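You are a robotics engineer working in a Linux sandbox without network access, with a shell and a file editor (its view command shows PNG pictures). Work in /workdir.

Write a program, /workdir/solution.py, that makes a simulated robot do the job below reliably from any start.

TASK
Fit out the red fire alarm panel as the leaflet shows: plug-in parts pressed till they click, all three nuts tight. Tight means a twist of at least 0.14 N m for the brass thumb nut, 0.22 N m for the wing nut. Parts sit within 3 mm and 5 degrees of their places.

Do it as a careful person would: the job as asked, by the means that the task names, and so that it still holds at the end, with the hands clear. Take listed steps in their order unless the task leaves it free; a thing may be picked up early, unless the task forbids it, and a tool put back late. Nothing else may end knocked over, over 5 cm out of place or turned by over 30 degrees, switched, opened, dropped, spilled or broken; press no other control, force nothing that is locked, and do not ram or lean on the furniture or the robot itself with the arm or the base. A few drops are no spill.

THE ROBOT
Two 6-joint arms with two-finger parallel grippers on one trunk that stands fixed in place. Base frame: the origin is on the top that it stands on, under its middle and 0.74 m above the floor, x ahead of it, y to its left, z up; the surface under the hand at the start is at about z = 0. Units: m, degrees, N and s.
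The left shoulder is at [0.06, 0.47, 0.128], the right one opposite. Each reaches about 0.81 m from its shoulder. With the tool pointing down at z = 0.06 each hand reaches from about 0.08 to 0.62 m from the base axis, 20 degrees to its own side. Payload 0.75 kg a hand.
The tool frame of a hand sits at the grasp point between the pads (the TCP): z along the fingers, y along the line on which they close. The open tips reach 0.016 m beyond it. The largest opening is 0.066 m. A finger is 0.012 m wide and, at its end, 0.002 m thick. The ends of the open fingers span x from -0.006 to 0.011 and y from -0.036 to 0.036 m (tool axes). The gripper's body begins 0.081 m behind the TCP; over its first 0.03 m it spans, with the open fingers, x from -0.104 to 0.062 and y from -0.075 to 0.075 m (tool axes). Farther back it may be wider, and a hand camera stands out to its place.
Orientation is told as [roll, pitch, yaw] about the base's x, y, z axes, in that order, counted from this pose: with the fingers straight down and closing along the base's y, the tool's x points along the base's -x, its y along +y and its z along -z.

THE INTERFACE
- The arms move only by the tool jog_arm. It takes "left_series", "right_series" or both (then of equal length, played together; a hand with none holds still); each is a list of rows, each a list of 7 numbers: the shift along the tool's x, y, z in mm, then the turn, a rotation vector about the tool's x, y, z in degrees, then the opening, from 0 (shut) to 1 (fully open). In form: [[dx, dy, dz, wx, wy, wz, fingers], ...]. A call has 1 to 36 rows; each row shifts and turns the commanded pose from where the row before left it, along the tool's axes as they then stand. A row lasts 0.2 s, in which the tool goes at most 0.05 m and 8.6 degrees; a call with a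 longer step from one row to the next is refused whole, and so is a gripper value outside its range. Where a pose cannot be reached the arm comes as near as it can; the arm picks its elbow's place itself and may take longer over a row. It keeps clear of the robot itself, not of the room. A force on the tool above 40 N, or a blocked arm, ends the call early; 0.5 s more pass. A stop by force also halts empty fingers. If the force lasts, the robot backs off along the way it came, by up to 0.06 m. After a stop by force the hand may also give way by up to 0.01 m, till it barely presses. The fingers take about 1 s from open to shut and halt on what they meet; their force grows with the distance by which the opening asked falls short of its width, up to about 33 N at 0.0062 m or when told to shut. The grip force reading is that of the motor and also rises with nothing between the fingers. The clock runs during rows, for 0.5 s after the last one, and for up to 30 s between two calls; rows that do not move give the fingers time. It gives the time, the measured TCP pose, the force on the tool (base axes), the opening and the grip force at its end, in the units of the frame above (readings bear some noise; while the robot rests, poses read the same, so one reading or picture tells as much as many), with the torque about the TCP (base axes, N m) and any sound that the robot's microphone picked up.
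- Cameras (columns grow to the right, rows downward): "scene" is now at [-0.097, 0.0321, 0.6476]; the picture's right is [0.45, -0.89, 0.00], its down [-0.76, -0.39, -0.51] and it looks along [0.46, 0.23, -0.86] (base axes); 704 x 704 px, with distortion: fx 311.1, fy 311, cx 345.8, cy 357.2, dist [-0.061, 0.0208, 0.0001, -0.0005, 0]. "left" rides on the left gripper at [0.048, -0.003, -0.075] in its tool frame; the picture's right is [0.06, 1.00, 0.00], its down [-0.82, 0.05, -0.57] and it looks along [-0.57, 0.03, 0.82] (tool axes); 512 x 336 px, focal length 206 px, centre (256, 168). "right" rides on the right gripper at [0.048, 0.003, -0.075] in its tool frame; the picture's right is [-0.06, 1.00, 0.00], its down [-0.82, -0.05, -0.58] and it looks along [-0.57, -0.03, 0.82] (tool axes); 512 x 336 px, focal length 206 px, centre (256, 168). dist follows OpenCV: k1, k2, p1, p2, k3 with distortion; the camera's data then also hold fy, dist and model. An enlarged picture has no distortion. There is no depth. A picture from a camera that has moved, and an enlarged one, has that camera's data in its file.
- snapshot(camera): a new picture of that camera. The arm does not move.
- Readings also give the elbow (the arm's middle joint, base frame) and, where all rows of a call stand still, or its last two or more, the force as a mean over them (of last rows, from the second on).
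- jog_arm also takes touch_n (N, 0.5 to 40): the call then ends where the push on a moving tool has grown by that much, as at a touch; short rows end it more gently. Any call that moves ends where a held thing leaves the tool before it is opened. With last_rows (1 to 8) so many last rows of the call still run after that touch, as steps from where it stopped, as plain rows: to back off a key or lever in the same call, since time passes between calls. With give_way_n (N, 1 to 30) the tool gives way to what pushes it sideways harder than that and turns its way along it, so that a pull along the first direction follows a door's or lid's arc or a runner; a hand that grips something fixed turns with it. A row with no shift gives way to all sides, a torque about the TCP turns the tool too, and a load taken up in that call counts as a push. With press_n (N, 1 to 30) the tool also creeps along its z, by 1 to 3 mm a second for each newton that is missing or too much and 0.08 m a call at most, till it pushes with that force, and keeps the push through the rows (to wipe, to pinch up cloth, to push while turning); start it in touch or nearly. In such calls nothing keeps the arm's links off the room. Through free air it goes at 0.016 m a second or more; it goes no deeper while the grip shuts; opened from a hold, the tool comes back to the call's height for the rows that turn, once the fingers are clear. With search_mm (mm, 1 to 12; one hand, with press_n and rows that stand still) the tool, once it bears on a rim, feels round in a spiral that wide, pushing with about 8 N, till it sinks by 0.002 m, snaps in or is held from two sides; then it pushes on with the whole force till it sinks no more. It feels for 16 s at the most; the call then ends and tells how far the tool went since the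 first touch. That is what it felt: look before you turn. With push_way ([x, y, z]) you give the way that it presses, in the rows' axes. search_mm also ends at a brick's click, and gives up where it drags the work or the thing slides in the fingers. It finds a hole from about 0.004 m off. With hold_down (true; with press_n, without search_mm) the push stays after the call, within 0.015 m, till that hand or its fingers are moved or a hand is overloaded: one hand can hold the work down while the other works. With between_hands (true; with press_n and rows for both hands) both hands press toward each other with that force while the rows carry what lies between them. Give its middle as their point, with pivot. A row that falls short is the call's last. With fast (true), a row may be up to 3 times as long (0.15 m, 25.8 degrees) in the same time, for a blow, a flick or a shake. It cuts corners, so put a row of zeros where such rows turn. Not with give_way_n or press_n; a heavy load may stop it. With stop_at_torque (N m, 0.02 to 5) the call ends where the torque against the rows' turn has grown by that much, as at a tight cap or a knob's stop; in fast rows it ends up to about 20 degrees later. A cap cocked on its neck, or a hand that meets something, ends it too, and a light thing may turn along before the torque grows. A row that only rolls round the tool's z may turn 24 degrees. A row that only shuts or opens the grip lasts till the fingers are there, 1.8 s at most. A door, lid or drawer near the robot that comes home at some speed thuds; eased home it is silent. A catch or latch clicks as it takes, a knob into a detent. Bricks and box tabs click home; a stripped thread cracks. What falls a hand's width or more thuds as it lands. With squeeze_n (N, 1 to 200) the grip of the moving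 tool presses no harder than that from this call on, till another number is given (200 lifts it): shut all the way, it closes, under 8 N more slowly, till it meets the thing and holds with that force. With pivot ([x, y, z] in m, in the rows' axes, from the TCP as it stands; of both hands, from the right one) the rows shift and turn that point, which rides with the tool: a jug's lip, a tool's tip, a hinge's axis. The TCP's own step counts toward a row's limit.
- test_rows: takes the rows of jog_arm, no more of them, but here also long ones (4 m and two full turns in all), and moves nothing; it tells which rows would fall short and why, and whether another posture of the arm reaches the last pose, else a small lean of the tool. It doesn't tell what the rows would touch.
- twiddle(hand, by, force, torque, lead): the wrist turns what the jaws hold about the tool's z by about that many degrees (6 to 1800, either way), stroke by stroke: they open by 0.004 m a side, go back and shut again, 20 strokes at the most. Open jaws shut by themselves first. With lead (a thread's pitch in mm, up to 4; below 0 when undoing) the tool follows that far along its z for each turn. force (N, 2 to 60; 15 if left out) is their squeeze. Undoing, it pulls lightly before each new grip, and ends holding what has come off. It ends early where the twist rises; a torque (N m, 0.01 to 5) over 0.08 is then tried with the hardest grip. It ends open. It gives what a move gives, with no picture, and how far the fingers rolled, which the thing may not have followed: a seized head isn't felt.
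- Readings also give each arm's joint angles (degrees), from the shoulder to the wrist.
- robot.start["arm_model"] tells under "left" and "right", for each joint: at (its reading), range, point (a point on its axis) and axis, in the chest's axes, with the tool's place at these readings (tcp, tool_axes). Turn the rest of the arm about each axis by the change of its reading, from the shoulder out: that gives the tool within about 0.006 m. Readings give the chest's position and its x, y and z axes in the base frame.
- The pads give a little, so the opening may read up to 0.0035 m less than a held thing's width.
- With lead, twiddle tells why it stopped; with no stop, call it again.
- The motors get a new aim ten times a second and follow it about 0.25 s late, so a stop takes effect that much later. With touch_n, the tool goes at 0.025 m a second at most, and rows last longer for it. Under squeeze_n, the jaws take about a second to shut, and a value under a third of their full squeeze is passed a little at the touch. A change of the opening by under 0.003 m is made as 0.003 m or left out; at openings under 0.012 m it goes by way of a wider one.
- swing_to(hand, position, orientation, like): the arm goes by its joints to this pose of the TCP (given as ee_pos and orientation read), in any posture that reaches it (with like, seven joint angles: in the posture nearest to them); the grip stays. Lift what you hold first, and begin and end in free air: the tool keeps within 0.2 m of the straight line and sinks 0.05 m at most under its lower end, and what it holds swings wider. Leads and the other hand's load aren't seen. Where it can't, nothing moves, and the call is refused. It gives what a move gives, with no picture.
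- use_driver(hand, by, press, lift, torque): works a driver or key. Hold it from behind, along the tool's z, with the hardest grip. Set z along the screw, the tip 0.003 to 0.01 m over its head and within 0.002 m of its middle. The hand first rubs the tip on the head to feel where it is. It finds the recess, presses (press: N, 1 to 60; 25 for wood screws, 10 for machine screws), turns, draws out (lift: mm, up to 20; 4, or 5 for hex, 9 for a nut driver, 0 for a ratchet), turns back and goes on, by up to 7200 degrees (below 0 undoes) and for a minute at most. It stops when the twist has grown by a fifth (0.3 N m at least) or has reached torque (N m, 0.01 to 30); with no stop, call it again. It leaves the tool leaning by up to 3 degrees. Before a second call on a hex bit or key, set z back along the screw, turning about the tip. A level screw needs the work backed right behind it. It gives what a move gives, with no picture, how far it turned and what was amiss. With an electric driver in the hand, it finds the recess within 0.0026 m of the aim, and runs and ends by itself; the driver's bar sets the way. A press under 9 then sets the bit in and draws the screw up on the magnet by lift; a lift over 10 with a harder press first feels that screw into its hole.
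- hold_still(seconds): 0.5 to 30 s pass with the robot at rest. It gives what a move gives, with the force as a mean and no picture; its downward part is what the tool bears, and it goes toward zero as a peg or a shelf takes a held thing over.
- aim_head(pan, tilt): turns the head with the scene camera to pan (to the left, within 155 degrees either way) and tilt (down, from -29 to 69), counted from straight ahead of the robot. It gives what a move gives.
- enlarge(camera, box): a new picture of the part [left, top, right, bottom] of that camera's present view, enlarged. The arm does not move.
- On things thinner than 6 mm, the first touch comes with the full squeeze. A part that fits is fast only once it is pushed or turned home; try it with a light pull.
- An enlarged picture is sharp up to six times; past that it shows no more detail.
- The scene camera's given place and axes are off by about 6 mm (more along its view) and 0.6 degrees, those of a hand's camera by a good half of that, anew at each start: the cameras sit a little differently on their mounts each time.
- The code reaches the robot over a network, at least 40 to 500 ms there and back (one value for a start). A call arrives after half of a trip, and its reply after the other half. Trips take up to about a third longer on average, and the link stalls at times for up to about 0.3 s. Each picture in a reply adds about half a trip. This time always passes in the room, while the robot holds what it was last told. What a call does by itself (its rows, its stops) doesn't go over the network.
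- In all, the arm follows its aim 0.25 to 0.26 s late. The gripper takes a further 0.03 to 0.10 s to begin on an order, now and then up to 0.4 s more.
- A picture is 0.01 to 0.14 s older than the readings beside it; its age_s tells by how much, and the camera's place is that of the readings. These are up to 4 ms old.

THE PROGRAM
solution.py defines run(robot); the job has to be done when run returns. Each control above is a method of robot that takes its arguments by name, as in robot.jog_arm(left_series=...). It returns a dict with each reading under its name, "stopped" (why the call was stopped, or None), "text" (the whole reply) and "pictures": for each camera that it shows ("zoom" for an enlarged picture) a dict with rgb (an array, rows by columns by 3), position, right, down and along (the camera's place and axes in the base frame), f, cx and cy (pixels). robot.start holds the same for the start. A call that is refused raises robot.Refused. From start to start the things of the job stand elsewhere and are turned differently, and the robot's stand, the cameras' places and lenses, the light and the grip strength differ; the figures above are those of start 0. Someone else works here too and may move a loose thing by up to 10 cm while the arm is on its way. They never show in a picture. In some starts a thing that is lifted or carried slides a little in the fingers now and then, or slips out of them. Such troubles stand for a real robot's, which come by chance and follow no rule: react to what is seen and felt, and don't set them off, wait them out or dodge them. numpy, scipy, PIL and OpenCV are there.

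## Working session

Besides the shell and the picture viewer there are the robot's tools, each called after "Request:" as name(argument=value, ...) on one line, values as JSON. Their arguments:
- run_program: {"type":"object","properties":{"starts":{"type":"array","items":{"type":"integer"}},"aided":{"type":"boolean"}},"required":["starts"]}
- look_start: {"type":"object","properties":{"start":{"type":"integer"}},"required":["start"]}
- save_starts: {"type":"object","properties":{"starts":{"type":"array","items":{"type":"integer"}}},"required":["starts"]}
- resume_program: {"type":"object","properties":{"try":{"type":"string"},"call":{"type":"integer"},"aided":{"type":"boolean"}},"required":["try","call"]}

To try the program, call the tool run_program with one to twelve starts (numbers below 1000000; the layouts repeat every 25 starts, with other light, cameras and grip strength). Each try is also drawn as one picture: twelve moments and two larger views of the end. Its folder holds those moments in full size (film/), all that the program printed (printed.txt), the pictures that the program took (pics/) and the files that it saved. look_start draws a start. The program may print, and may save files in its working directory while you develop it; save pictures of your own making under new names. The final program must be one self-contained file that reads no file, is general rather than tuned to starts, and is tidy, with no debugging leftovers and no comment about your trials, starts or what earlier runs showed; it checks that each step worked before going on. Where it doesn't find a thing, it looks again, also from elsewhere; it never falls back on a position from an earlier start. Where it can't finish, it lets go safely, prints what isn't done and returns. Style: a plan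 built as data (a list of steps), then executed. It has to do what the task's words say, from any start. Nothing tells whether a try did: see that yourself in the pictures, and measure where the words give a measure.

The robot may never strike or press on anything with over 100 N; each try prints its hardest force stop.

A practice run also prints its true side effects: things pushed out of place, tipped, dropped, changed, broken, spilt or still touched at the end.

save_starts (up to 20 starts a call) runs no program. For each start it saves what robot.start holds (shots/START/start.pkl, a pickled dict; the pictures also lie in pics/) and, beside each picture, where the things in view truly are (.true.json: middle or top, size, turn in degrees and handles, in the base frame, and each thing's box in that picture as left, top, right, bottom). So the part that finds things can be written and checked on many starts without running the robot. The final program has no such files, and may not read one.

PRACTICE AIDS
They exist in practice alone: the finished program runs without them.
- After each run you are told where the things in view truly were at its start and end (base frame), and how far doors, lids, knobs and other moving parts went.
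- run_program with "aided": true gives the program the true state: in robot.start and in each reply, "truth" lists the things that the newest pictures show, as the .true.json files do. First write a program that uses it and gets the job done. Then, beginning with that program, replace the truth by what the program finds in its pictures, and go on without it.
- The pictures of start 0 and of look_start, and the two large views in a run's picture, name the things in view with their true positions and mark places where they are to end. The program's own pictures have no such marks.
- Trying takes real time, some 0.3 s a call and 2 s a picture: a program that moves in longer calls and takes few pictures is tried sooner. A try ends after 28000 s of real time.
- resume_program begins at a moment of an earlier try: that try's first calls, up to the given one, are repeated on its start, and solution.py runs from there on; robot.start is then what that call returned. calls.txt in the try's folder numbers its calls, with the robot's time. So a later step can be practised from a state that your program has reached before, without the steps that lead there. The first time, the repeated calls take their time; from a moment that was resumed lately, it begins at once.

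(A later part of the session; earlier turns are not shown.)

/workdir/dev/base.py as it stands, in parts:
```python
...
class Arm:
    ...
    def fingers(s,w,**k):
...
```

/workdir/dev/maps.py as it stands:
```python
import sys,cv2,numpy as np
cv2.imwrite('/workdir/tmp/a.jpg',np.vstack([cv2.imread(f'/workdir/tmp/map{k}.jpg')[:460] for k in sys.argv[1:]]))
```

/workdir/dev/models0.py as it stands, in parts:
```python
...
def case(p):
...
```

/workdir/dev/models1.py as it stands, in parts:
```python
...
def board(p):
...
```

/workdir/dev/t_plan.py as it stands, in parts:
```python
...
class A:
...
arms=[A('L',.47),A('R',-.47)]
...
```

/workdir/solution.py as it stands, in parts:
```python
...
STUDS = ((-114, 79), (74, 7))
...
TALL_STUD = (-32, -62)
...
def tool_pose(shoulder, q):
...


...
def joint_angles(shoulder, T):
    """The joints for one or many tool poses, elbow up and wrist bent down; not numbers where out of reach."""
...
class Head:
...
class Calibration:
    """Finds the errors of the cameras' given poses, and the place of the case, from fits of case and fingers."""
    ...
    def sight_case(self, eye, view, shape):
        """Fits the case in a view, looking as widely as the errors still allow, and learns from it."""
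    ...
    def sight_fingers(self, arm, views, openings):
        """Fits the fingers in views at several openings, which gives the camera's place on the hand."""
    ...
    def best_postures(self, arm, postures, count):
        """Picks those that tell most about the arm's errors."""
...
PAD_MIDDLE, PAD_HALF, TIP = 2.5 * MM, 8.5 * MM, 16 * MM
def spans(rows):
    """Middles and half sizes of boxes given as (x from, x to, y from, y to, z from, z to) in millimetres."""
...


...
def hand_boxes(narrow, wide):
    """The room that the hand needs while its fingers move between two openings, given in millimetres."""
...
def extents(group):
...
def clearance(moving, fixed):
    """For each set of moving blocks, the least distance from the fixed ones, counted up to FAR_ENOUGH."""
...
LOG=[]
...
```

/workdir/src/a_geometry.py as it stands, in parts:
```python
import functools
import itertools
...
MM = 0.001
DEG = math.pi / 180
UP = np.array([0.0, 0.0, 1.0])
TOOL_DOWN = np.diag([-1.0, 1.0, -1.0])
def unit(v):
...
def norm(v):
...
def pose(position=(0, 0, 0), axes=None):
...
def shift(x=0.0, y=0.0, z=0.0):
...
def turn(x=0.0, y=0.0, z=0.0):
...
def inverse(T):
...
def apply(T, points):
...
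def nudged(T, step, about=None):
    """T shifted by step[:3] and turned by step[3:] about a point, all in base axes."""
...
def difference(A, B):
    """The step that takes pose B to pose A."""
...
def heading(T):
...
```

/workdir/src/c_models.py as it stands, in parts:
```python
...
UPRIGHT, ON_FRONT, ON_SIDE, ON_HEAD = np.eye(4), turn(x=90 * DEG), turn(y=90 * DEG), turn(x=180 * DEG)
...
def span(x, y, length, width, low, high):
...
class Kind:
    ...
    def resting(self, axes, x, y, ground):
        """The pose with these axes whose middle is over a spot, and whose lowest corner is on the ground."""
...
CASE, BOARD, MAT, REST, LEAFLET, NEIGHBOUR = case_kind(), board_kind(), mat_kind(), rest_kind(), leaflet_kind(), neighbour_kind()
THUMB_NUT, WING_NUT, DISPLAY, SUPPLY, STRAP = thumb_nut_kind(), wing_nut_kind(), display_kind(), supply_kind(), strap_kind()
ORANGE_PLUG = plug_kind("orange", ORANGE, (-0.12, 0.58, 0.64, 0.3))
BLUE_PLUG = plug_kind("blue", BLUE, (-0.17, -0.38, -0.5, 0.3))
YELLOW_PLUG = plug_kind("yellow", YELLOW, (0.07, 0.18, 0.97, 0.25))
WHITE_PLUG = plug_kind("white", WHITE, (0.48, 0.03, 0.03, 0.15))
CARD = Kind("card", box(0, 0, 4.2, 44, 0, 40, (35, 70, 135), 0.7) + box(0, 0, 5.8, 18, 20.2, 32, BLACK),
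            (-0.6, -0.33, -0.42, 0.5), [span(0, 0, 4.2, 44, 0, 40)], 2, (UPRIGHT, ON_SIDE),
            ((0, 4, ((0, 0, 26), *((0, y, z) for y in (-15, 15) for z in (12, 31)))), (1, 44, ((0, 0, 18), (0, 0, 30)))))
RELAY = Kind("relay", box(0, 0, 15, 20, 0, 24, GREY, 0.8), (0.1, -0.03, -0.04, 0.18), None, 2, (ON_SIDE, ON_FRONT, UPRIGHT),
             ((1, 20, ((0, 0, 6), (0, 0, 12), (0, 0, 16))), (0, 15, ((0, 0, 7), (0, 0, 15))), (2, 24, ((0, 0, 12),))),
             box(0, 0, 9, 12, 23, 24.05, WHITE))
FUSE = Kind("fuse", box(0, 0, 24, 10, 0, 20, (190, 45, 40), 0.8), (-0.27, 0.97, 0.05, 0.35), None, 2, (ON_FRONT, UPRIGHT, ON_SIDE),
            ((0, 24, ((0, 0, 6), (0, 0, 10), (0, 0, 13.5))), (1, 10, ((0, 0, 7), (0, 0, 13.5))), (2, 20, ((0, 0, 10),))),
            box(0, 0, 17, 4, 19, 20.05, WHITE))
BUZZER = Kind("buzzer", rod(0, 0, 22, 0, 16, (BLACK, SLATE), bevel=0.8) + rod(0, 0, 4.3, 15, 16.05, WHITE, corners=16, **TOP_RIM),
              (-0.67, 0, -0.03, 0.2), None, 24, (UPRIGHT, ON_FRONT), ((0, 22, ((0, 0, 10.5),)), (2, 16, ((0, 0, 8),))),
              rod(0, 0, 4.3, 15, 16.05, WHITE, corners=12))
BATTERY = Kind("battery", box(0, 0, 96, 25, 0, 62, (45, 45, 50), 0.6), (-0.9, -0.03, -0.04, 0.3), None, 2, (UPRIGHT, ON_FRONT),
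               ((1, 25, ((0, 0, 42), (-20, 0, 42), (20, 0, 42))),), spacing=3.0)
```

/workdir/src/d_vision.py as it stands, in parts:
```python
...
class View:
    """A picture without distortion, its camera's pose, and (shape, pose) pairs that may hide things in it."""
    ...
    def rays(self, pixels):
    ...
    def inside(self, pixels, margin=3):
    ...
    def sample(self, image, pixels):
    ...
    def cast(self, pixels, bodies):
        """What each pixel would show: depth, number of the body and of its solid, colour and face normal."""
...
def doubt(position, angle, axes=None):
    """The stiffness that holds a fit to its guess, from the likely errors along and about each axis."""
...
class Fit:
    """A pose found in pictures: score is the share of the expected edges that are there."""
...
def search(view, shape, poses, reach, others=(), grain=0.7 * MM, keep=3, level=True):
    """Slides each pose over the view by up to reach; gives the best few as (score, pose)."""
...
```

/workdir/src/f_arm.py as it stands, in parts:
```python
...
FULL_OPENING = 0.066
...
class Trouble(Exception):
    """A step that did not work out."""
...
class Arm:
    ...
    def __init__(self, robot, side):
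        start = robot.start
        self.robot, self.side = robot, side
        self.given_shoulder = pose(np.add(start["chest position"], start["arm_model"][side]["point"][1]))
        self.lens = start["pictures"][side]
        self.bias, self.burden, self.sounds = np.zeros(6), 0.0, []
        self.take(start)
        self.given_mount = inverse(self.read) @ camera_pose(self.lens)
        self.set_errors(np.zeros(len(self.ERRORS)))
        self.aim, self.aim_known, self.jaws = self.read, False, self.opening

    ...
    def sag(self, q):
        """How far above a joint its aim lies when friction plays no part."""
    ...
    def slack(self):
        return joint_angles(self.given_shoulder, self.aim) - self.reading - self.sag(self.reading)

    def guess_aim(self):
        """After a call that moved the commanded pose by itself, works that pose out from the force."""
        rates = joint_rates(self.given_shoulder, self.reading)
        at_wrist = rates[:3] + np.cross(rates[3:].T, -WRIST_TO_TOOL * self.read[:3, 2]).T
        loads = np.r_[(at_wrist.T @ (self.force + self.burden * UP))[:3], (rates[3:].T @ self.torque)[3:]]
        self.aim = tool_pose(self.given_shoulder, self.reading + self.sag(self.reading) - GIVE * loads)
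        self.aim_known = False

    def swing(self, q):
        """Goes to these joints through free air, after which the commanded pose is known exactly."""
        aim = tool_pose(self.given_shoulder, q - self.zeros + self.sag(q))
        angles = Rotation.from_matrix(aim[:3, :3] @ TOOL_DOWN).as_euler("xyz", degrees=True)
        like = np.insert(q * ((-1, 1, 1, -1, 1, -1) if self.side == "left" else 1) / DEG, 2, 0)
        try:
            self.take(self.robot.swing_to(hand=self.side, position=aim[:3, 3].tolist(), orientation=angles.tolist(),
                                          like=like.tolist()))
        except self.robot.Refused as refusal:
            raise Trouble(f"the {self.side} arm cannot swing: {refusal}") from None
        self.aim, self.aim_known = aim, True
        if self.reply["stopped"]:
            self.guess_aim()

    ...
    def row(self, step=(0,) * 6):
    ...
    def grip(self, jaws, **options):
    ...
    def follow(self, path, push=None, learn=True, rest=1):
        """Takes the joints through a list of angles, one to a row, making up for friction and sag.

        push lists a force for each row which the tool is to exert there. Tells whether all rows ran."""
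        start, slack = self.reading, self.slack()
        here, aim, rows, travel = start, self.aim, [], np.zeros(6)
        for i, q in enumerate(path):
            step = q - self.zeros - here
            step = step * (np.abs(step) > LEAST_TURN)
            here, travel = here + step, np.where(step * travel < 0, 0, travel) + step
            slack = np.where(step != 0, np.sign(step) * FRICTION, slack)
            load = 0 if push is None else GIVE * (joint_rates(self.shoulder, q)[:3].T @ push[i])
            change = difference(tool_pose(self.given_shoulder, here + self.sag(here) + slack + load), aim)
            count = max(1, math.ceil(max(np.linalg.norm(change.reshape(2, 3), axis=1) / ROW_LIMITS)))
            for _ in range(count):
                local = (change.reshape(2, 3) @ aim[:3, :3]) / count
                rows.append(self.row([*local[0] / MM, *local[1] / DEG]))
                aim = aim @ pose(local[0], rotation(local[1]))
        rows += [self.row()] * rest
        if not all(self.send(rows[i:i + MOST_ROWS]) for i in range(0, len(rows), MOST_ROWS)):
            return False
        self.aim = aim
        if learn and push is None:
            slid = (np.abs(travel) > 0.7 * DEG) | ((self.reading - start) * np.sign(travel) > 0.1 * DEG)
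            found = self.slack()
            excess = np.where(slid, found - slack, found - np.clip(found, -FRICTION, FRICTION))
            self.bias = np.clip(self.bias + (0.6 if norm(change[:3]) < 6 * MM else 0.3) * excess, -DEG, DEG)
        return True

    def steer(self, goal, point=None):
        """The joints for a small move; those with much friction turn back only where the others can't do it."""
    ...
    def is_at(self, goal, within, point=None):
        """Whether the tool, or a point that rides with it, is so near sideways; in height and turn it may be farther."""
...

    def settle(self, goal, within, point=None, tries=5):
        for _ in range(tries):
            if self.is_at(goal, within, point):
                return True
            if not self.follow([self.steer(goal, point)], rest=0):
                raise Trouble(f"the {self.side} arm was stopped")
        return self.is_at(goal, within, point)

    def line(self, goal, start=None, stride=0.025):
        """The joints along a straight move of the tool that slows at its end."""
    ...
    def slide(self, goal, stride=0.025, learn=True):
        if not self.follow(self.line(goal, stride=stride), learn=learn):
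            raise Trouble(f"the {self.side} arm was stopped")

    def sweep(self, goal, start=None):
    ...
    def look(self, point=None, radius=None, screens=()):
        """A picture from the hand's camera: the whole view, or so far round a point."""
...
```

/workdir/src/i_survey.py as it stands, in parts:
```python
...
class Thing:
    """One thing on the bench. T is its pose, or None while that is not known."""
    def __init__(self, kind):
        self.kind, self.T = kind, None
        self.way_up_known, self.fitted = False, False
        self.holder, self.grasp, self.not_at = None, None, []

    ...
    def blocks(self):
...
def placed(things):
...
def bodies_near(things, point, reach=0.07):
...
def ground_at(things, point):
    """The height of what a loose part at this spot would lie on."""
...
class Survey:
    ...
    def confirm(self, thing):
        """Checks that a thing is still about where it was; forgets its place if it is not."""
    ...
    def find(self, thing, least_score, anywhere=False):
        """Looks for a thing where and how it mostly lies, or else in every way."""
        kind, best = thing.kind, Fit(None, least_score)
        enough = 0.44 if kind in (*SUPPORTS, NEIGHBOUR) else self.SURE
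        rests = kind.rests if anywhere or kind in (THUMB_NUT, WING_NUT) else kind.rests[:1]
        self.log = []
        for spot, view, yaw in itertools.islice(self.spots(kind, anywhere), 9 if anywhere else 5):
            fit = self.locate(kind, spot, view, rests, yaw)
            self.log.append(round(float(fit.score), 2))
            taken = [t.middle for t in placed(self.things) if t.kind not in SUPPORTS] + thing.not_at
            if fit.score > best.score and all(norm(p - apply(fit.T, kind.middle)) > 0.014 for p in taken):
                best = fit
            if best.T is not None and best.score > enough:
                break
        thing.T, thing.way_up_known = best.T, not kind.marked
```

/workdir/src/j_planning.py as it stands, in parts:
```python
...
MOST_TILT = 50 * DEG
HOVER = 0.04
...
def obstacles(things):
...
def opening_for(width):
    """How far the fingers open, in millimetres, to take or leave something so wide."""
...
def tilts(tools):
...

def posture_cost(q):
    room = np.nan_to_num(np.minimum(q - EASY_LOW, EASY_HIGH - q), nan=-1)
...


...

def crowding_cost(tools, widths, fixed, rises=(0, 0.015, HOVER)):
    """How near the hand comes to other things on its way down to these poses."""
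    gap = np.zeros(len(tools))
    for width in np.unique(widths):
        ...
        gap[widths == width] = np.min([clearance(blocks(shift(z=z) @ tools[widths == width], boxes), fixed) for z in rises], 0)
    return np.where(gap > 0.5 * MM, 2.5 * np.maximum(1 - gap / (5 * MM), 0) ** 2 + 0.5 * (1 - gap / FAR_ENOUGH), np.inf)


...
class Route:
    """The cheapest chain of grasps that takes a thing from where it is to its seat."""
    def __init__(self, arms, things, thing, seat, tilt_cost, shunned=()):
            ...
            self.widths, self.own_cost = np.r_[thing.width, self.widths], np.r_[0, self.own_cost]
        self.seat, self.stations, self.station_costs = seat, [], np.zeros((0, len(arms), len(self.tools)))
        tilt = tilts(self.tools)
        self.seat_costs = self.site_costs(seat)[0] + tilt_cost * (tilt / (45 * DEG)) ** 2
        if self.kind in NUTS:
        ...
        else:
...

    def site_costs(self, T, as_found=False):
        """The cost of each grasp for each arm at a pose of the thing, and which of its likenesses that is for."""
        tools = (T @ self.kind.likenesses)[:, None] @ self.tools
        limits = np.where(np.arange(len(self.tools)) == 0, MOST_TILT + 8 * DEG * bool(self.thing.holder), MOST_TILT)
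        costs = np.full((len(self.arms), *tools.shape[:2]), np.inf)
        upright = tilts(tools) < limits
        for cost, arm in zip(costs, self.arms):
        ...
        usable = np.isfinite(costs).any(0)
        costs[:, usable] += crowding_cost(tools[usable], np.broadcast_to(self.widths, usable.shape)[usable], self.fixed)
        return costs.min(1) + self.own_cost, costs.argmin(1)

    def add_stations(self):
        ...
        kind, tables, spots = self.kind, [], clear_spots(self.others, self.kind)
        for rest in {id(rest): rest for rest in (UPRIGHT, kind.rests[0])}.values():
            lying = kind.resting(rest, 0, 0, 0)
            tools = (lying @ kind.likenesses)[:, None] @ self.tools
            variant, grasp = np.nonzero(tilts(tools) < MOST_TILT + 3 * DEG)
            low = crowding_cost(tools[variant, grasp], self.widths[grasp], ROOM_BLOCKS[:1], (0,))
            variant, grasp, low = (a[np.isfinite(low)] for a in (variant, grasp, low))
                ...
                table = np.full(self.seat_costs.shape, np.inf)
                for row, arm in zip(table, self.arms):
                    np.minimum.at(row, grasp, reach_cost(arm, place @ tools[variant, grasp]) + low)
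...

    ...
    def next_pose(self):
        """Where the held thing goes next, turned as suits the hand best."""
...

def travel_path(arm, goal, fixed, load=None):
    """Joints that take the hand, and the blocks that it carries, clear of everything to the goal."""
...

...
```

```bash
cd /workdir
python3 - <<'E'
p='/workdir/src/j_planning.py';s=open(p).read()
s=s.replace('''        for rest in {id(rest): rest for rest in (UPRIGHT, kind.rests[0])}.values():
''','''        now = squared(self.thing.T)
        for rest in [UPRIGHT] + [now] * int(now[2, 2] < 0.5) + [ON_FRONT] * int(now[2, 2] < -0.5):
''')
s=s.replace('''def posture_cost(q):''','''def squared(T):
    """The turn that keeps a thing's lowest face down, and level."""
    axis = np.abs(T[2, :3]).argmax()
    up, across = np.sign(T[2, axis]) * np.eye(3)[axis], np.eye(3)[axis - 2]
    return pose(axes=np.array([across, np.cross(up, across), up]))


def posture_cost(q):''')
s=s.replace('''def travel_path(''','''def viewpoint(arm, thing, others, near):
    """A pose of the tool, not far from some joints, from which its camera sees a thing's telling faces aslant."""
    tools = []
    for yaw, pitch, slant, away in itertools.product(range(0, 360, 15), (-45, -25, 0, 25), (18, 38), (0.15, 0.2)):
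        R = turn(z=yaw * DEG) @ turn(y=pitch * DEG) @ pose(axes=TOOL_DOWN)
        sight = np.array([-math.sin(slant * DEG), 0, math.cos(slant * DEG)])
        tools.append(pose(thing.middle) @ R @ pose(-arm.mount[:3, 3] - (away + thing.kind.size.max() / 3) * sight))
    tools = np.array(tools)
    eyes, q = (tools @ arm.mount)[:, :3, 3], joint_angles(arm.shoulder, tools)
    sights = unit(thing.middle - eyes)
    telling = np.abs(sights @ thing.T[:3, thing.kind.turns:3] if thing.kind.marked and thing.kind.turns < 3 else sights[:, 2:]).min(1)
    cost = posture_cost(q) + 0.3 * np.nan_to_num(np.abs(q - near)).max(1) + 8 * np.linalg.norm(eyes - thing.middle, axis=1)
    cost += 8 * np.maximum(0.55 - telling, 0) + 3 * np.abs(sights[:, 2] + 0.8)
    roomy = hand_boxes(0, 66) + np.r_[0, 0, 0, [0.01] * 3]
    order = np.argsort(cost)[:min(60, np.isfinite(cost).sum())]
    order = order[clearance(blocks(tools[order], roomy), obstacles([thing, *others])) > 6 * MM][:15]
    if not len(order):
        raise Trouble(f"the {thing.kind.name} cannot be looked at")
    spots = apply(thing.T, thing.kind.middle + 0.35 * thing.kind.size * list(itertools.product((-1, 0, 1), repeat=3)))
    for i in order:
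        view = View(arm.lens, tools[i] @ arm.mount)
        cost[i] += 6 * np.mean(view.cast(view.pixels(spots), bodies_near(others, thing.middle))[0] < view.depth(spots))
    return tools[order[cost[order].argmin()]]


def travel_path(''')
s=s.replace("    return np.where(gap > 0.5 * MM,","    return np.where(gap > least,").replace("def crowding_cost(tools, widths, fixed, rises=(0, 0.015, HOVER)):","def crowding_cost(tools, widths, fixed, least=0.5 * MM, rises=(0, 0.015, HOVER)):")
s=s.replace('''        limits = np.where(np.arange(len(self.tools)) == 0, MOST_TILT + 8 * DEG * bool(self.thing.holder), MOST_TILT)
''','')
s=s.replace("upright = tilts(tools) < limits","upright = tilts(tools) < MOST_TILT + 8 * DEG * self.held")
s=s.replace('''        costs[:, usable] += crowding_cost(tools[usable], np.broadcast_to(self.widths, usable.shape)[usable], self.fixed)''','''        grasp = np.nonzero(usable)[1]
        costs[:, usable] += crowding_cost(tools[usable], self.widths[grasp], self.fixed, self.least_gaps[grasp])''')
s=s.replace('''        self.seat, self.stations,''','''        self.held = np.arange(len(self.tools)) < bool(thing.holder)
        self.least_gaps = np.where(self.held, -1.5 * MM, 0.5 * MM)
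        self.seat, self.stations,''')
s=s.replace("np.nonzero(tilts(tools) < MOST_TILT + 3 * DEG)","np.nonzero(tilts(tools) < MOST_TILT + 8 * DEG * self.held)").replace("ROOM_BLOCKS[:1], (0,))","ROOM_BLOCKS[:1], self.least_gaps[grasp], (0,))")
s=s.replace('''        self.seat_costs = self.site_costs(seat)[0] + tilt_cost''','''        self.seat_costs = self.site_costs(seat)[0] + tilt_cost''')
s=s.replace('''            row, arm in zip(table''','''            row, arm in zip(table''')
open(p,'w').write(s)

p='/workdir/src/f_arm.py';s=open(p).read()
s=s.replace("self.bias, self.burden, self.sounds = np.zeros(6), 0.0, []","self.bias, self.strain, self.burden, self.sounds = np.zeros(6), 0.0, 0.0, []")
s=s.replace("return joint_angles(self.given_shoulder, self.aim) - self.reading - self.sag(self.reading)","return joint_angles(self.given_shoulder, self.aim) - self.reading - self.sag(self.reading) - self.strain")
s=s.replace("        self.aim_known = False\n\n    def swing","        self.aim_known, self.strain = False, 0.0\n\n    def swing")
s=s.replace("self.aim, self.aim_known = aim, True","self.aim, self.aim_known, self.strain = aim, True, 0.0")
s=s.replace("load = 0 if push is None","strain = 0 if push is None").replace("+ slack + load), aim)","+ slack + strain), aim)")
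s=s.replace("        self.aim = aim\n        if learn","        self.aim, self.strain = aim, strain\n        if learn")
s=s.replace('''    def settle(self, goal, within, point=None, tries=5):
        for _ in range(tries):
            if self.is_at(goal, within, point):
                return True
            if not self.follow([self.steer(goal, point)], rest=0):
                raise Trouble(f"the {self.side} arm was stopped")
        return self.is_at(goal, within, point)
''','''    def go(self, path, **options):
        if not self.follow(path, **options):
            raise Trouble(f"the {self.side} arm was stopped: {self.reply['stopped']}")

    def settle(self, goal, within, point=None, tries=5, learn=True):
        for _ in range(tries):
            if self.is_at(goal, within, point):
                return True
            self.go([self.steer(goal, point)], rest=0, learn=learn)
        return self.is_at(goal, within, point)
''')
s=s.replace('''        if not self.follow(self.line(goal, stride=stride), learn=learn):
            raise Trouble(f"the {self.side} arm was stopped")
''','''        self.go(self.line(goal, stride=stride), learn=learn)

    def press(self, goal, force, start=0.0):
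        """Bears down towards a pose with a force that grows by a few newtons a row."""
        forces = np.linspace(start, force, 2 + int(abs(force - start) / 6))[1:]
        self.go([joint_angles(self.shoulder, goal)] * len(forces), push=[-f * UP for f in forces], rest=2)
''')
open(p,'w').write(s)

p='/workdir/src/d_vision.py';s=open(p).read()
s=s.rstrip()+'''


def mark_evidence(view, marked, T, others):
    """Above nothing where a view shows the marks that a block in this pose would show, below where it lacks them."""
    corners = view.pixels(apply(T, marked.boxes[0]))
    pixels = np.stack(np.meshgrid(*np.linspace(corners.min(0), corners.max(0), 70).T), -1).reshape(-1, 2)
    pixels = pixels[view.inside(pixels)]
    depth, which, part, _, normal = view.cast(pixels, [(marked, T), *others, *view.screens])
    local = apply(inverse(T), view.T[:3, 3] + view.rays(pixels) * depth[:, None])
    inner = (which == 0) & ((np.abs(local - marked.middle) > marked.size / 2 - 1.3 * MM).sum(1) < 2)
    tones, evidence = view.sample(view.tones, pixels), 0.0
    for face in (T[:3, 2], -T[:3, 1]):
        marks, plain = (inner & (normal @ face > 0.9) & wanted for wanted in (part > 0, part == 0))
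        if min(marks.sum(), plain.sum()) > 15:
            oddness = np.linalg.norm(tones - np.median(tones[plain], axis=0), axis=1)
            evidence += np.clip(oddness[marks].mean() - 0.6 * oddness[plain].mean() - 0.1, -0.1, 0.1) * min(marks.sum() / 60, 1)
    return evidence


'''
open(p,'w').write(s)
p='/workdir/src/i_survey.py';s=open(p).read()
s=s.replace("self.holder, self.grasp, self.not_at = None, None, []","self.holder, self.grasp, self.width, self.not_at = None, None, 0, []")
open(p,'w').write(s)
E
cat > src/k_job.py <<'E'


# ---------------------------------------------------------------------------
# The job: skills for one part at a time, and what to do when one of them fails.
# ---------------------------------------------------------------------------

SCENERY = (CASE, NEIGHBOUR, LEAFLET, BOARD, MAT, REST)
SEARCH_ORDER = (*SCENERY, STRAP, BATTERY, BATTERY, SUPPLY, DISPLAY, BLUE_PLUG, CARD, CARD, ORANGE_PLUG, YELLOW_PLUG, FUSE, FUSE,
                THUMB_NUT, THUMB_NUT, WHITE_PLUG, BUZZER, RELAY, RELAY, WING_NUT)
FLIPS = (np.eye(4), turn(z=math.pi), turn(y=math.pi), turn(x=math.pi))


class Job:
    def __init__(self, robot):
        self.robot, self.head = robot, Head(robot)
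        self.arms = [Arm(robot, side) for side in ("left", "right")]
        self.things = [Thing(kind) for kind in SEARCH_ORDER]
        self.case, self.board = self.of_kind(CASE)[0], self.of_kind(BOARD)[0]
        self.case.fitted, self.shunned = True, []

    def of_kind(self, kind):
        return [thing for thing in self.things if thing.kind is kind]

    def others(self, thing):
        return [other for other in self.things if other is not thing]

    def held_by(self, arm):
        return next((thing for thing in self.things if thing.holder is arm), None)

    # Moving ------------------------------------------------------------------

    def travel(self, arm, goal):
        thing, q = self.held_by(arm), joint_angles(arm.shoulder, goal)
        if np.isnan(q).any():
            raise Trouble(f"out of the {arm.side} arm's reach")
        arm.go(travel_path(arm, q, obstacles(self.things), blocks(thing.grasp, thing.kind.hull) if thing else None))

    def park(self, arm):
        goal = pose((0.24, math.copysign(0.5, arm.shoulder[1, 3]), 0.3), TOOL_DOWN)
        if not arm.is_at(goal, 0.02):
            self.travel(arm, goal)

    def use(self, arm):
        """Clears the other arm away."""
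        self.park(self.arms[1 - self.arms.index(arm)])
        return arm

    # Looking -----------------------------------------------------------------

    def survey(self, kinds=SEARCH_ORDER):
        """Checks from the head where the loose things are, and looks for those that are not there."""
        for arm in self.arms:
            self.park(arm)
        survey = Survey(self.head.survey(), self.things)
        loose = [t for t in self.things if t.kind in kinds and not t.holder and (t is self.case or not t.fitted)]
        for thing in placed(loose):
            if thing is not self.case:
                survey.confirm(thing)
        for anywhere in (False, True):
            for thing in loose:
                if thing.T is None:
                    survey.find(thing, survey.GOOD if anywhere or thing.kind in SCENERY else survey.SURE, anywhere)
        return survey

    def prepare(self):
        """Finds the case, calibrates the cameras and the arms on it, and then finds everything else."""
        for arm in self.arms:
            arm.swing(arm.joints)
        views = self.survey(SCENERY[:3]).views
        if self.case.T is None:
            raise Trouble("the panel case is not in sight")
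        calibration = Calibration([*self.arms, self.head], pose((*self.case.T[:2, 3], 0)) @ turn(z=heading(self.case.T)))
        for view in sorted(views, key=lambda v: norm(v.pixels(self.case.middle) - v.centre)):
            if view.inside(view.pixels(apply(calibration.case, CASE.shape.points))).mean() > 0.3:
                calibration.sight_case(self.head, view, CASE.shape)
        for arm in self.arms:
            self.calibrate(self.use(arm), calibration)
        self.case.T = calibration.case
        for thing in self.others(self.case):
            thing.T = None
        self.survey()

    def calibrate(self, arm, calibration):
        rng, tools = np.random.default_rng(0), []
        for yaw, pitch, roll, x, y, away in rng.uniform((-180, -35, -40, -50, -30, 220), (180, 45, 40, 50, 30, 400), (3000, 6)):
            R = turn(z=yaw * DEG) @ turn(y=pitch * DEG) @ turn(x=roll * DEG) @ pose(axes=TOOL_DOWN)
            target = apply(calibration.case, np.array([x, y, 20]) * MM)
            tools.append(pose(target) @ R @ pose(-arm.mount[:3, 3] - away * MM * np.array([-0.28, 0, 0.96])))
        tools = np.array(tools)
        tools = tools[posture_cost(joint_angles(arm.shoulder, tools)) < 1]
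        hands = blocks(tools, hand_boxes(0, 66))
        low, high = (hands[..., :3] - extents(hands)).min(1), (hands[..., :3] + extents(hands)).max(1)
        tools = tools[(low[:, 2] > 0.125) & (low[:, 0] > 0.08) & (high[:, 0] < 0.5)][:150]
        unseen = blocks(np.eye(4), spans([span(400, 0, 700, 2000, 0, 90)]))
        arm.jaws = FULL_OPENING
        for q in calibration.best_postures(arm, list(joint_angles(arm.shoulder, tools)), 7):
            arm.go(travel_path(arm, q, np.vstack([obstacles(self.things), unseen])))
            calibration.sight_case(arm, arm.look(), CASE.shape)
        views, openings = [], []
        for jaws in (0.05, 0.03, 0.012):
            arm.grip(jaws)
            views.append(arm.look(apply(arm.tool, (0, 0, 5 * MM)), 0.026))
            openings.append(arm.opening)
        calibration.sight_fingers(arm, views, openings)
        arm.jaws = FULL_OPENING

    def sight(self, arm, thing, earlier=(), reach=8 * MM):
        """Fits a lying thing in a new picture from a hand and in earlier ones; gives the new picture."""
        kind, others = thing.kind, bodies_near(self.others(thing), thing.middle)
        view = arm.look(thing.middle, norm(kind.size) / 2 + reach + 8 * MM)
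        tips = 3 * DEG if kind is BOARD or kind.size.max() < 0.07 else DEG
        stiffness = doubt((5 * MM, 5 * MM, 2 * MM), (tips, tips, 10 * DEG))
        spreads = (7, 3.5, 1.8, 1.0)

        def best(poses, keep):
            starts = [T for _, T in search(view, kind.shape, poses, reach, others, 0.6 * MM, keep)]
            return max((refine([*earlier, view], kind.shape, T, stiffness, others, spreads) for T in starts),
                       key=lambda f: f.score, default=Fit(thing.T))

        fit = refine([*earlier, view], kind.shape, thing.T, stiffness, others, spreads)
        if fit.score < 0.6 or not earlier:
            turns = (0,) if kind.turns > 2 else (0, -6, 6)
            poses = [nudged(thing.T, np.r_[0, 0, 0, 0, 0, a * DEG], thing.middle) for a in turns]
            fit = max(fit, best(poses, 2), key=lambda f: f.score - 0.03 * (f is not fit))
        if fit.score < 0.55 and kind.size.max() < 0.07 and not earlier:
            ground = ground_at(self.others(thing), thing.middle)
            poses = [kind.resting(turn(z=a * DEG) @ rest, *thing.middle[:2], ground) for rest in kind.rests
                     for a in range(0, 180 if kind.marked else 360, 12)]
            anew = best(poses, 6)
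            if anew.score > fit.score + 0.08:
                fit, thing.way_up_known = anew, not kind.marked
        if fit.score < 0.38:
            thing.not_at.append(thing.middle)
            thing.T = None
            raise Trouble(f"the {kind.name} is not where it was")
        thing.T = fit.T
        return view

    def examine(self, arm, thing, near):
        """Looks at a thing aslant, for its exact place, its way up and the places of its neighbours."""
        arm.jaws = FULL_OPENING
        self.travel(arm, viewpoint(arm, thing, self.others(thing), near))
        view = self.sight(arm, thing, reach=0.014)
        others = bodies_near(self.others(thing), thing.middle)
        if not thing.way_up_known:
            middle = pose(thing.kind.middle)
            ways = [thing.T @ middle @ flip @ inverse(middle) for flip in FLIPS]
            thing.T = max(ways, key=lambda T: mark_evidence(view, thing.kind.marked, T, others))
        thing.way_up_known, thing.examined = True, True
        wide = arm.look()
        for other in placed(self.others(thing)):
            if not other.fitted and clearance(thing.blocks[None] + np.r_[0, 0, 0, [0.04] * 3, [0] * 9], other.blocks)[0] < 0:
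                around = bodies_near(self.others(other), other.middle)
                for _, T in search(wide, other.kind.shape, [other.T], 5 * MM, around, keep=1):
                    fit = refine([wide], other.kind.shape, T, doubt((3 * MM, 3 * MM, MM), (DEG, DEG, 2 * DEG)), around, guess=other.T)
                    other.T = fit.T if fit.score > 0.5 and fit.count > 25 else other.T

    def sight_held(self, arm, thing, view):
        """Fits the held thing, which may have slid in the fingers."""
        kind, tool = thing.kind, arm.tool
        if not thing.width - 6 < arm.opening / MM < thing.width + 3:
            raise Trouble(f"the {kind.name} is not in the fingers")
        stiffness = doubt((2 * MM, 0.6 * MM, 2 * MM), (2 * DEG, 4 * DEG, 1.5 * DEG), tool)
        fit = refine([view], kind.shape, tool @ thing.grasp, stiffness, spreads=(5, 2.5, 1.3, 0.9))
        if fit.score < 0.6:
            pads = pose((PAD_MIDDLE, 0, TIP - 2 * MM))
            poses = [tool @ pads @ turn(y=a * DEG) @ inverse(pads) @ shift(z=z * MM) @ thing.grasp
                     for a in (0, -8, 8, -18, 18) for z in (0, 4, 8)]
            fits = [refine([view], kind.shape, T, stiffness, spreads=(4, 2, 1.3, 0.9))
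                    for _, T in search(view, kind.shape, poses, 5 * MM, grain=0.5 * MM, keep=4, level=False)]
            fit = max([fit, *fits], key=lambda f: f.score - 0.06 * (f is not fit))
        if fit.score > 0.3:
            thing.grasp = inverse(tool) @ fit.T
        return fit

    def sight_panel(self, views, base):
        """Fits the case or the board in close views, and moves all that is fitted along with it."""
        fitted = [t.body for t in self.things if t.fitted and t is not base and t is not self.case]
        stiffness = doubt((1.5 * MM, 1.5 * MM, 0.5 * MM), (0.15 * DEG, 0.15 * DEG, 0.5 * DEG))
        fit = refine(views, base.kind.shape, base.T, stiffness, fitted, (5, 2.5, 1.3, 0.9))
        if fit.score > 0.35 and fit.count > 30:
            step = fit.T @ inverse(base.T)
            for thing in self.things:
                thing.T = step @ thing.T if thing.fitted else thing.T
        return fit

    def look_at_held(self, arm, thing, beyond=0.0):
        middle = apply(shift(z=-beyond / 2) @ arm.tool @ thing.grasp, thing.kind.middle)
        view = arm.look(middle, norm(thing.kind.size) / 2 + beyond / 2 + 0.01)
        self.sight_held(arm, thing, view)
        view.screens.append((thing.kind.shape, arm.tool @ thing.grasp))
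        return view

    # Handling ----------------------------------------------------------------

    def pick(self, thing, route):
        """Takes a thing up, unless it turns out to lie otherwise than planned."""
        arm, planned = route.arm, thing.T

        def goal(rise=0.0):
            return shift(z=rise) @ thing.T @ inverse(route.grasp)

        arm.jaws = opening_for(route.width) * MM
        self.travel(arm, goal(HOVER))
        views = [self.sight(arm, thing)]
        moved = difference(thing.T @ pose(thing.kind.middle), planned @ pose(thing.kind.middle))
        if norm(moved[:3]) > 6 * MM or norm(moved[3:]) > 7 * DEG:
            return
        tips = apply(goal(), [(x * MM, 0, TIP) for x in (-1, 10)])[:, 2].min()
        above = min(apply(thing.T, thing.kind.corners)[:, 2].max() - tips + 3 * MM, HOVER - 5 * MM)
        arm.slide(goal(above))
        self.sight(arm, thing, views)
        arm.settle(goal(above), 0.9 * MM, tries=3)
        arm.slide(goal(), stride=0.012, learn=False)
        arm.settle(goal(), 0.9 * MM, tries=2, learn=False)
        self.shunned.append((arm, goal()))
        if not arm.is_at(goal(), 2.2 * MM):
            raise Trouble(f"the fingers did not get round the {thing.kind.name}")
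        miss = difference(inverse(arm.tool) @ thing.T, route.grasp) * (1, 0, 1, 0, 1, 0)
        arm.grip(0)
        thing.holder, thing.grasp, thing.width = arm, nudged(route.grasp, miss), route.width
        arm.slide(shift(z=HOVER) @ arm.tool, stride=0.015, learn=False)
        self.look_at_held(arm, thing)
        self.shunned.pop()

    def let_go(self, arm, thing, T):
        arm.grip(opening_for(thing.width) * MM)
        thing.T, thing.holder = T, None
        arm.slide(shift(z=HOVER) @ arm.tool, stride=0.015, learn=False)

    def set_down(self, thing, station):
        arm = thing.holder
        self.travel(arm, shift(z=HOVER) @ station @ inverse(thing.grasp))
        self.look_at_held(arm, thing)
        goal = station @ inverse(thing.grasp)
        arm.slide(shift(z=6 * MM) @ goal)
        arm.settle(shift(z=6 * MM) @ goal, 1.5 * MM, tries=2)
        arm.slide(shift(z=-2.5 * MM) @ goal, learn=False)
        self.let_go(arm, thing, shift(*(arm.tool @ thing.grasp)[:2, 3] - station[:2, 3]) @ station)

    def seat(self, step):
        return self.of_kind(step.base)[0].T @ shift(*np.multiply(step.place, MM))

    def align(self, thing, step, turned):
        """Brings a held part just over the mouth of its seat; gives the tool's pose for any height over the seat."""
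        arm, base, mouth = thing.holder, self.of_kind(step.base)[0], step.depth * MM

        def goal(height):
            return shift(z=height) @ self.seat(step) @ turned @ inverse(thing.grasp)

        self.travel(arm, goal(mouth + 0.022))
        views = [self.look_at_held(arm, thing, 0.03)]
        self.sight_panel(views, base)
        arm.slide(goal(mouth + 3 * MM))
        for _ in range(3):
            views[1:] = [self.look_at_held(arm, thing, 0.015)]
            self.sight_panel(views, base)
            bottom = (arm.tool @ thing.grasp)[:3, 3]
            near = arm.is_at(goal(mouth + 3 * MM), 1.5 * MM, bottom)
            if arm.settle(goal(mouth + 3 * MM), 0.45 * MM, bottom) and near:
                break
        return goal

    def insert(self, thing, step, turned):
        arm = thing.holder
        goal = self.align(thing, step, turned)

        def height():
            return (arm.tool @ thing.grasp)[2, 3] - self.seat(step)[2, 3]

        def below(rise=0.0):
            return shift(z=rise - height()) @ arm.tool

        arm.sounds.clear()
        arm.slide(goal(max(step.depth - 5, 0) * MM), stride=4 * MM, learn=False)
        arm.press(below(max(step.depth - 5, 0) * MM), 3)
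        if height() > (step.depth - 1.5) * MM:
            raise Trouble(f"the {thing.kind.name} did not enter its seat")
        force = 3
        for harder in step.forces:
            arm.press(below(), harder, force)
            force = harder
            if any("click" in sound for sound in arm.sounds):
                break
        arm.press(arm.tool, 0, force)
        self.let_go(arm, thing, self.seat(step) @ turned)
        thing.fitted = True

    # One step of the plan ----------------------------------------------------

    def route(self, step):
        """The best route for a part that will do for a step."""
        loose = [t for t in self.of_kind(step.kind) if not t.fitted and t.T is not None]
        loose = [t for t in loose if t.holder] or [t for t in loose if t.examined] or loose
        routes = [Route(self.arms, self.things, thing, self.seat(step), step.tilt_cost, self.shunned) for thing in loose]
        if not routes:
            raise Trouble(f"no {step.kind.name} is in sight")
        return min(routes, key=lambda route: route.cost)

    def advance(self, step):
        """Does the next piece of a step; tells whether the step is then done."""
        route = self.route(step)
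        thing = route.thing
        if not thing.examined:
            arm = route.arm if np.isfinite(route.cost) else min(self.arms, key=lambda a: norm(a.shoulder[:3, 3] - thing.middle))
            near = joint_angles(arm.shoulder, thing.T @ inverse(route.grasp)) if np.isfinite(route.cost) else arm.joints
            self.examine(self.use(arm), thing, near)
        elif not np.isfinite(route.cost):
            raise Trouble(f"no way to handle the {thing.kind.name}")
        elif not thing.holder:
            self.use(route.arm)
            self.pick(thing, route)
        elif route.station is not None:
            self.set_down(thing, route.next_pose())
        else:
            self.insert(thing, step, inverse(self.seat(step)) @ route.next_pose())
        return thing.fitted
E
cat > src/l_plan.py <<'E'


# ---------------------------------------------------------------------------
# The plan, as the leaflet shows it. Places are millimetres in the frame of the case or the board.
# ---------------------------------------------------------------------------

Step = collections.namedtuple("Step", "kind base place depth forces twist tilt_cost", defaults=((4,), 0, 5))
TILL_IT_CLICKS = (10, 16, 22, 28, 33)

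PLAN = [
    Step(BOARD, CASE, (-20, 43, 16), 11),
    *(Step(THUMB_NUT, CASE, (x, y, 18), 9, twist=0.14) for x, y in STUDS),
    *(Step(plug, BOARD, (x, 36, 2), 8, TILL_IT_CLICKS)
      for plug, x in ((ORANGE_PLUG, -57), (BLUE_PLUG, -19), (YELLOW_PLUG, 19), (WHITE_PLUG, 57))),
    *(Step(CARD, BOARD, (x, -8, 2), 10, TILL_IT_CLICKS) for x in (-76, -42)),
    *(Step(RELAY, BOARD, (x, 2, 2), 6, TILL_IT_CLICKS) for x in (42, 74)),
    Step(BUZZER, BOARD, (60, -32, 2), 5.2, TILL_IT_CLICKS),
    *(Step(FUSE, BOARD, (x, -36, 2), 7, TILL_IT_CLICKS) for x in (-12, 24)),
    Step(DISPLAY, CASE, (113, -60, 36), 6, TILL_IT_CLICKS),
    Step(SUPPLY, CASE, (118, 52, 6), 10, TILL_IT_CLICKS),
    *(Step(BATTERY, CASE, (x, -62, 6), 10) for x in (-87, 23)),
    Step(STRAP, CASE, (*TALL_STUD, 59), 16),
    Step(WING_NUT, CASE, (*TALL_STUD, 71), 13, twist=0.22),
]
E
sed -i 's/^import functools/import collections\nimport functools/' src/a_geometry.py
sed -i 's/self.way_up_known, self.fitted = False, False/self.way_up_known, self.examined, self.fitted = False, False, False/; s/thing.T, thing.way_up_known = best.T, not kind.marked/thing.T, thing.way_up_known, thing.examined = best.T, not kind.marked, False/' src/i_survey.py
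cat > dev/trace.py <<'E'

import pickle,time,traceback,resource
np.set_printoptions(precision=1,suppress=True,linewidth=220)
U=np.r_[[1000]*3,[1/DEG]*3];LOG=[];TR=open('trace.txt','w');CALLS=[0];JOB=[None]
def tr(*a): print(*a,file=TR,flush=True)
def save(): pickle.dump(LOG,open('log.pkl','wb'))
def state(): return [(t.kind.name,t.T,t.holder.side if t.holder else None,t.grasp,t.fitted) for t in JOB[0].things] if JOB[0] else []
def wrap(owner,name,after=None,before=None):
    f=getattr(owner,name)
    def g(*a,**k):
        b=before(*a,**k) if before else None
        r=f(*a,**k)
        if after: after(r,b,*a,**k)
        return r
    setattr(owner,name,g)
def keep(view,b,arm,*a,**k):
    side=getattr(arm,'side','scene');view.no=len(LOG)
    LOG.append(dict(rgb=cv2.imencode('.jpg',view.rgb,[1,95])[1],f=view.f,cx=view.centre[0]+.5,cy=view.centre[1]+.5,T=view.T,reading=view.reading,side=side,
        tool=arm.tool if side!='scene' else None,opening=getattr(arm,'opening',None),before=state()))
wrap(Arm,'look',keep);wrap(Head,'look',keep)
def note(tag):
    LOG[-1]['tag']=tag;LOG[-1]['after']=state();return f'#{len(LOG)-1}'
def t_follow(r,b,A,path,push=None,**k):
    e=difference(A.tool,tool_pose(A.shoulder,path[-1]))*U
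    tr(f"   {A.reply['clock']:.0f}s {A.side[0]} n={len(path)} d={difference(A.tool,b)[:3]*1000} err={e} F={A.force}",f'push={-push[-1][2]:.0f}' if push is not None else '',A.reply['stopped'] or '',[v for k,v in A.reply.items() if 'sound' in k or 'hear' in k] or '')
wrap(Arm,'follow',t_follow,lambda A,*a,**k:A.tool)
wrap(Arm,'grip',lambda r,b,A,j,**k:tr(f'   grip {j*1000:.0f} -> {A.opening*1000:.1f} {A.reply[A.side+"_gripper_force"]} moved {difference(A.tool,b)*U}',A.reply['stopped'] or ''),lambda A,*a,**k:A.tool)
FITS=[];_refine=refine
def refine(*a,**k): FITS.append(_refine(*a,**k));return FITS[-1]
def mid(t,T): return T@pose(t.kind.middle)
wrap(Job,'sight',lambda r,b,J,A,t,*a,**k:tr('  sight',note('sight '+t.kind.name),[round(f.score,2) for f in FITS],difference(mid(t,t.T),mid(t,b))*U,'at',t.middle*1000,'low',round(apply(t.T,t.kind.corners)[:,2].min()*1000,1)),lambda J,A,t,*a,**k:(FITS.clear(),t.T)[1])
wrap(Job,'sight_held',lambda r,b,J,A,t,v:tr('  held',note('held '+t.kind.name),[round(f.score,2) for f in FITS],r.count,difference(t.grasp,b)*U,f'o={A.opening*1000:.1f}'),lambda J,A,t,v:(FITS.clear(),t.grasp)[1])
wrap(Job,'sight_panel',lambda r,b,J,v,base:tr('  panel',note('panel'),round(r.score,2),r.count,difference(r.T,b)*U),lambda J,v,base:base.T)
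wrap(Job,'examine',lambda r,b,J,A,t,n:note('examined'))
_me=mark_evidence
def mark_evidence(*a): r=_me(*a);tr('   marks',round(r,3));return r
def t_route(r,b,J,step): tr(f' route {step.kind.name} {"".join(J.arms[a].side[0] for a,g in r.states)} cost {r.cost:.1f} w={r.width} cpu {time.process_time():.0f}')
wrap(Job,'route',t_route)
for n in('pick','set_down','insert','examine','park','survey','screw','recover'):
    if hasattr(Job,n): wrap(Job,n,None,lambda J,*a,n=n,**k:tr(' *',n) if n!='park' else None)
wrap(Job,'survey',lambda r,b,J,*a,**k:tr(' survey',note('survey'),'missing',[t.kind.name for t in J.things if t.T is None][:6]))
wrap(Job,'__init__',lambda r,b,J,robot:JOB.__setitem__(0,J))
wrap(Calibration,'sight_case',lambda r,b,C,e,*a:tr('  cal',getattr(e,'side','head'),round(r.score,2),r.count))
wrap(Calibration,'sight_fingers',lambda r,b,C,A,*a:tr('  fingers',round(r.score,2),A.errors/np.r_[[MM]*3,[DEG]*8,[MM]*3,[DEG]*3]))
def finish(): save();print(f'cpu {time.process_time():.0f} s, {resource.getrusage(0).ru_maxrss//1024} MB')
E
cat > dev/e10.py <<'E'
def run(robot):
    J=Job(robot)
    try:
        J.prepare()
        for i in STEPS:
            step=PLAN[i];tr('STEP',i,step.kind.name)
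            for _ in range(12):
                if J.advance(step): break
            save()
    except Exception: tr(traceback.format_exc());print(traceback.format_exc()[-300:])
    finish()
STEPS=[0,11,7,3,15,16]
E
cat src/*.py dev/trace.py dev/e10.py > solution.py; python3 -c "import solution"; rm -f trace.txt; python3 dev/t_plan.py 5
```

```text
5 (0.35,-0.01): circ L15:2 thum RL0:5 thum RRR0:10 oran RLL0:11 blue RLL0:12 yell RR15:8 whit RRR0:12 card R30:3 card R15:1 rela RRR0:10 rela RRR0:11 buzz R0:2 fuse RRL0:13 fuse RRR0:14 disp R15:1 powe LR0:4 batt L0:0 batt L0:0 stra R15:2 wing RRR0:11  34s
```

Request:
run_program(starts=[0,4])

```text
start 0: the program ran to its end; ended at 211 s after 106 calls; force stops 0; side effects: none; picture: runs/014_start0/film.png
truly, at the start (base frame, m): red panel case middle [0.341, 0.292, 0.042], turned -89.0 degrees; main circuit board middle [0.233, 0.691, 0.028], turned -173.0 degrees; standby battery middle [0.483, 0.623, 0.031], turned -10.0 degrees; standby battery middle [0.517, 0.556, 0.031], turned -175.0 degrees; power supply middle [0.405, 0.517, 0.023], turned 86.0 degrees; yellow battery strap middle [0.492, 0.301, 0.006], turned -94.0 degrees; orange terminal plug middle [0.37, -0.095, 0.013], turned 48.0 degrees; blue terminal plug middle [0.502, 0.175, 0.007], turned 25.0 degrees; yellow terminal plug middle [0.136, 0.18, 0.007], turned -18.0 degrees; white terminal plug middle [0.211, 0.02, 0.013], turned -11.0 degrees; blue zone card middle [0.42, 0.063, 0.026], turned -90.0 degrees; blue zone card middle [0.42, 0.011, 0.026], turned -90.0 degrees; grey relay middle [0.275, 0.037, 0.014], turned 6.0 degrees; grey relay middle [0.419, -0.055, 0.014], turned -125.0 degrees; red fuse carrier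 middle [0.335, 0.099, 0.009], turned -27.0 degrees; red fuse carrier middle [0.347, -0.166, 0.005], turned -9.0 degrees
truly, at the end (base frame, m): red panel case middle [0.341, 0.292, 0.042], turned -89.0 degrees; main circuit board middle [0.383, 0.313, 0.03], turned -88.0 degrees; standby battery middle [0.483, 0.623, 0.031], turned -10.0 degrees; standby battery middle [0.517, 0.556, 0.031], turned -175.0 degrees; power supply middle [0.405, 0.517, 0.023], turned 86.0 degrees; orange terminal plug middle [0.37, -0.095, 0.013], turned 49.0 degrees; yellow terminal plug middle [0.136, 0.18, 0.007], turned -18.0 degrees; white terminal plug middle [0.211, 0.02, 0.013], turned -11.0 degrees; blue zone card middle [0.42, 0.063, 0.026], turned -90.0 degrees; blue zone card middle [0.42, 0.011, 0.026], turned -90.0 degrees; grey relay middle [0.275, 0.037, 0.014], turned 7.0 degrees; grey relay middle [0.419, -0.055, 0.014], turned -126.0 degrees; red fuse carrier middle [0.335, 0.099, 0.009], turned -27.0 degrees; red fuse carrier middle [0.347, -0.166, 0.005], turned -9.0 degrees; round buzzer middle [0.312, 0.033, 0.014], turned 33.0 degrees; wing nut middle [0.607, -0.001, 0.008], turned 19.0 degrees
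*k)
  File "solution.py", line 1784, in examine
    view = self.sight(arm, thing, reach=0.014)
  File "solution.py", line 1994, in g
    r=f(*a,**k)
  File "solution.py", line 1776, in sight
    raise Trouble(f"the {kind.name} is not where it was")
<run_path>.Trouble: the buzzer is not where it was

cpu 31 s, 397 MB

start 4: the program ran to its end; ended at 197 s after 141 calls; force stops 0; side effects: none; picture: runs/014_start4/film.png
truly, at the start (base frame, m): red panel case middle [0.35, -0.02, 0.042], turned -90.0 degrees; main circuit board middle [0.068, 0.238, 0.023], turned -168.0 degrees; standby battery middle [0.576, 0.309, 0.031], turned -113.0 degrees; standby battery middle [0.464, 0.353, 0.031], turned 53.0 degrees; power supply middle [0.301, 0.368, 0.023], turned -142.0 degrees; yellow battery strap middle [0.498, 0.04, 0.006], turned -92.0 degrees; orange terminal plug middle [0.127, -0.149, 0.007], turned -26.0 degrees; blue terminal plug middle [0.47, -0.231, 0.013], turned -90.0 degrees; yellow terminal plug middle [0.375, -0.378, 0.013], turned -58.0 degrees; white terminal plug middle [0.275, -0.487, 0.007], turned -118.0 degrees; blue zone card middle [0.42, -0.237, 0.026], turned -90.0 degrees; blue zone card middle [0.42, -0.289, 0.026], turned -90.0 degrees; grey relay middle [0.34, -0.507, 0.008], turned 93.0 degrees; grey relay middle [0.334, -0.46, 0.008], turned -95.0 degrees; red fuse carrier middle [0.167, -0.069, 0.005], turned -38.0 degrees; red fuse carrier middle [0.526, -0.319, 0.005], turned 35.0 degrees
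truly, at the end (base frame, m): red panel case middle [0.35, -0.02, 0.042], turned -90.0 degrees; main circuit board middle [0.393, 0.001, 0.03], turned -90.0 degrees; standby battery middle [0.576, 0.309, 0.031], turned -113.0 degrees; standby battery middle [0.464, 0.353, 0.031], turned 53.0 degrees; power supply middle [0.301, 0.368, 0.023], turned -142.0 degrees; yellow battery strap middle [0.498, 0.04, 0.006], turned -92.0 degrees; orange terminal plug middle [0.127, -0.149, 0.007], turned -26.0 degrees; blue terminal plug middle [0.47, -0.231, 0.013], turned -90.0 degrees; yellow terminal plug middle [0.375, -0.378, 0.013], turned -58.0 degrees; white terminal plug middle [0.275, -0.487, 0.007], turned -118.0 degrees; blue zone card middle [0.42, -0.237, 0.026], turned -90.0 degrees; blue zone card middle [0.42, -0.289, 0.026], turned -90.0 degrees; grey relay middle [0.34, -0.507, 0.008], turned 93.0 degrees; grey relay middle [0.334, -0.46, 0.008], turned -95.0 degrees; red fuse carrier middle [0.167, -0.069, 0.005], turned -38.0 degrees; red fuse carrier middle [0.526, -0.319, 0.005], turned 35.0 degrees
py", line 1846, in pick
    views = [self.sight(arm, thing)]
             ~~~~~~~~~~^^^^^^^^^^^^
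  File "solution.py", line 1994, in g
    r=f(*a,**k)
  File "solution.py", line 1776, in sight
    raise Trouble(f"the {kind.name} is not where it was")
<run_path>.Trouble: the card is not where it was

cpu 29 s, 381 MB
```

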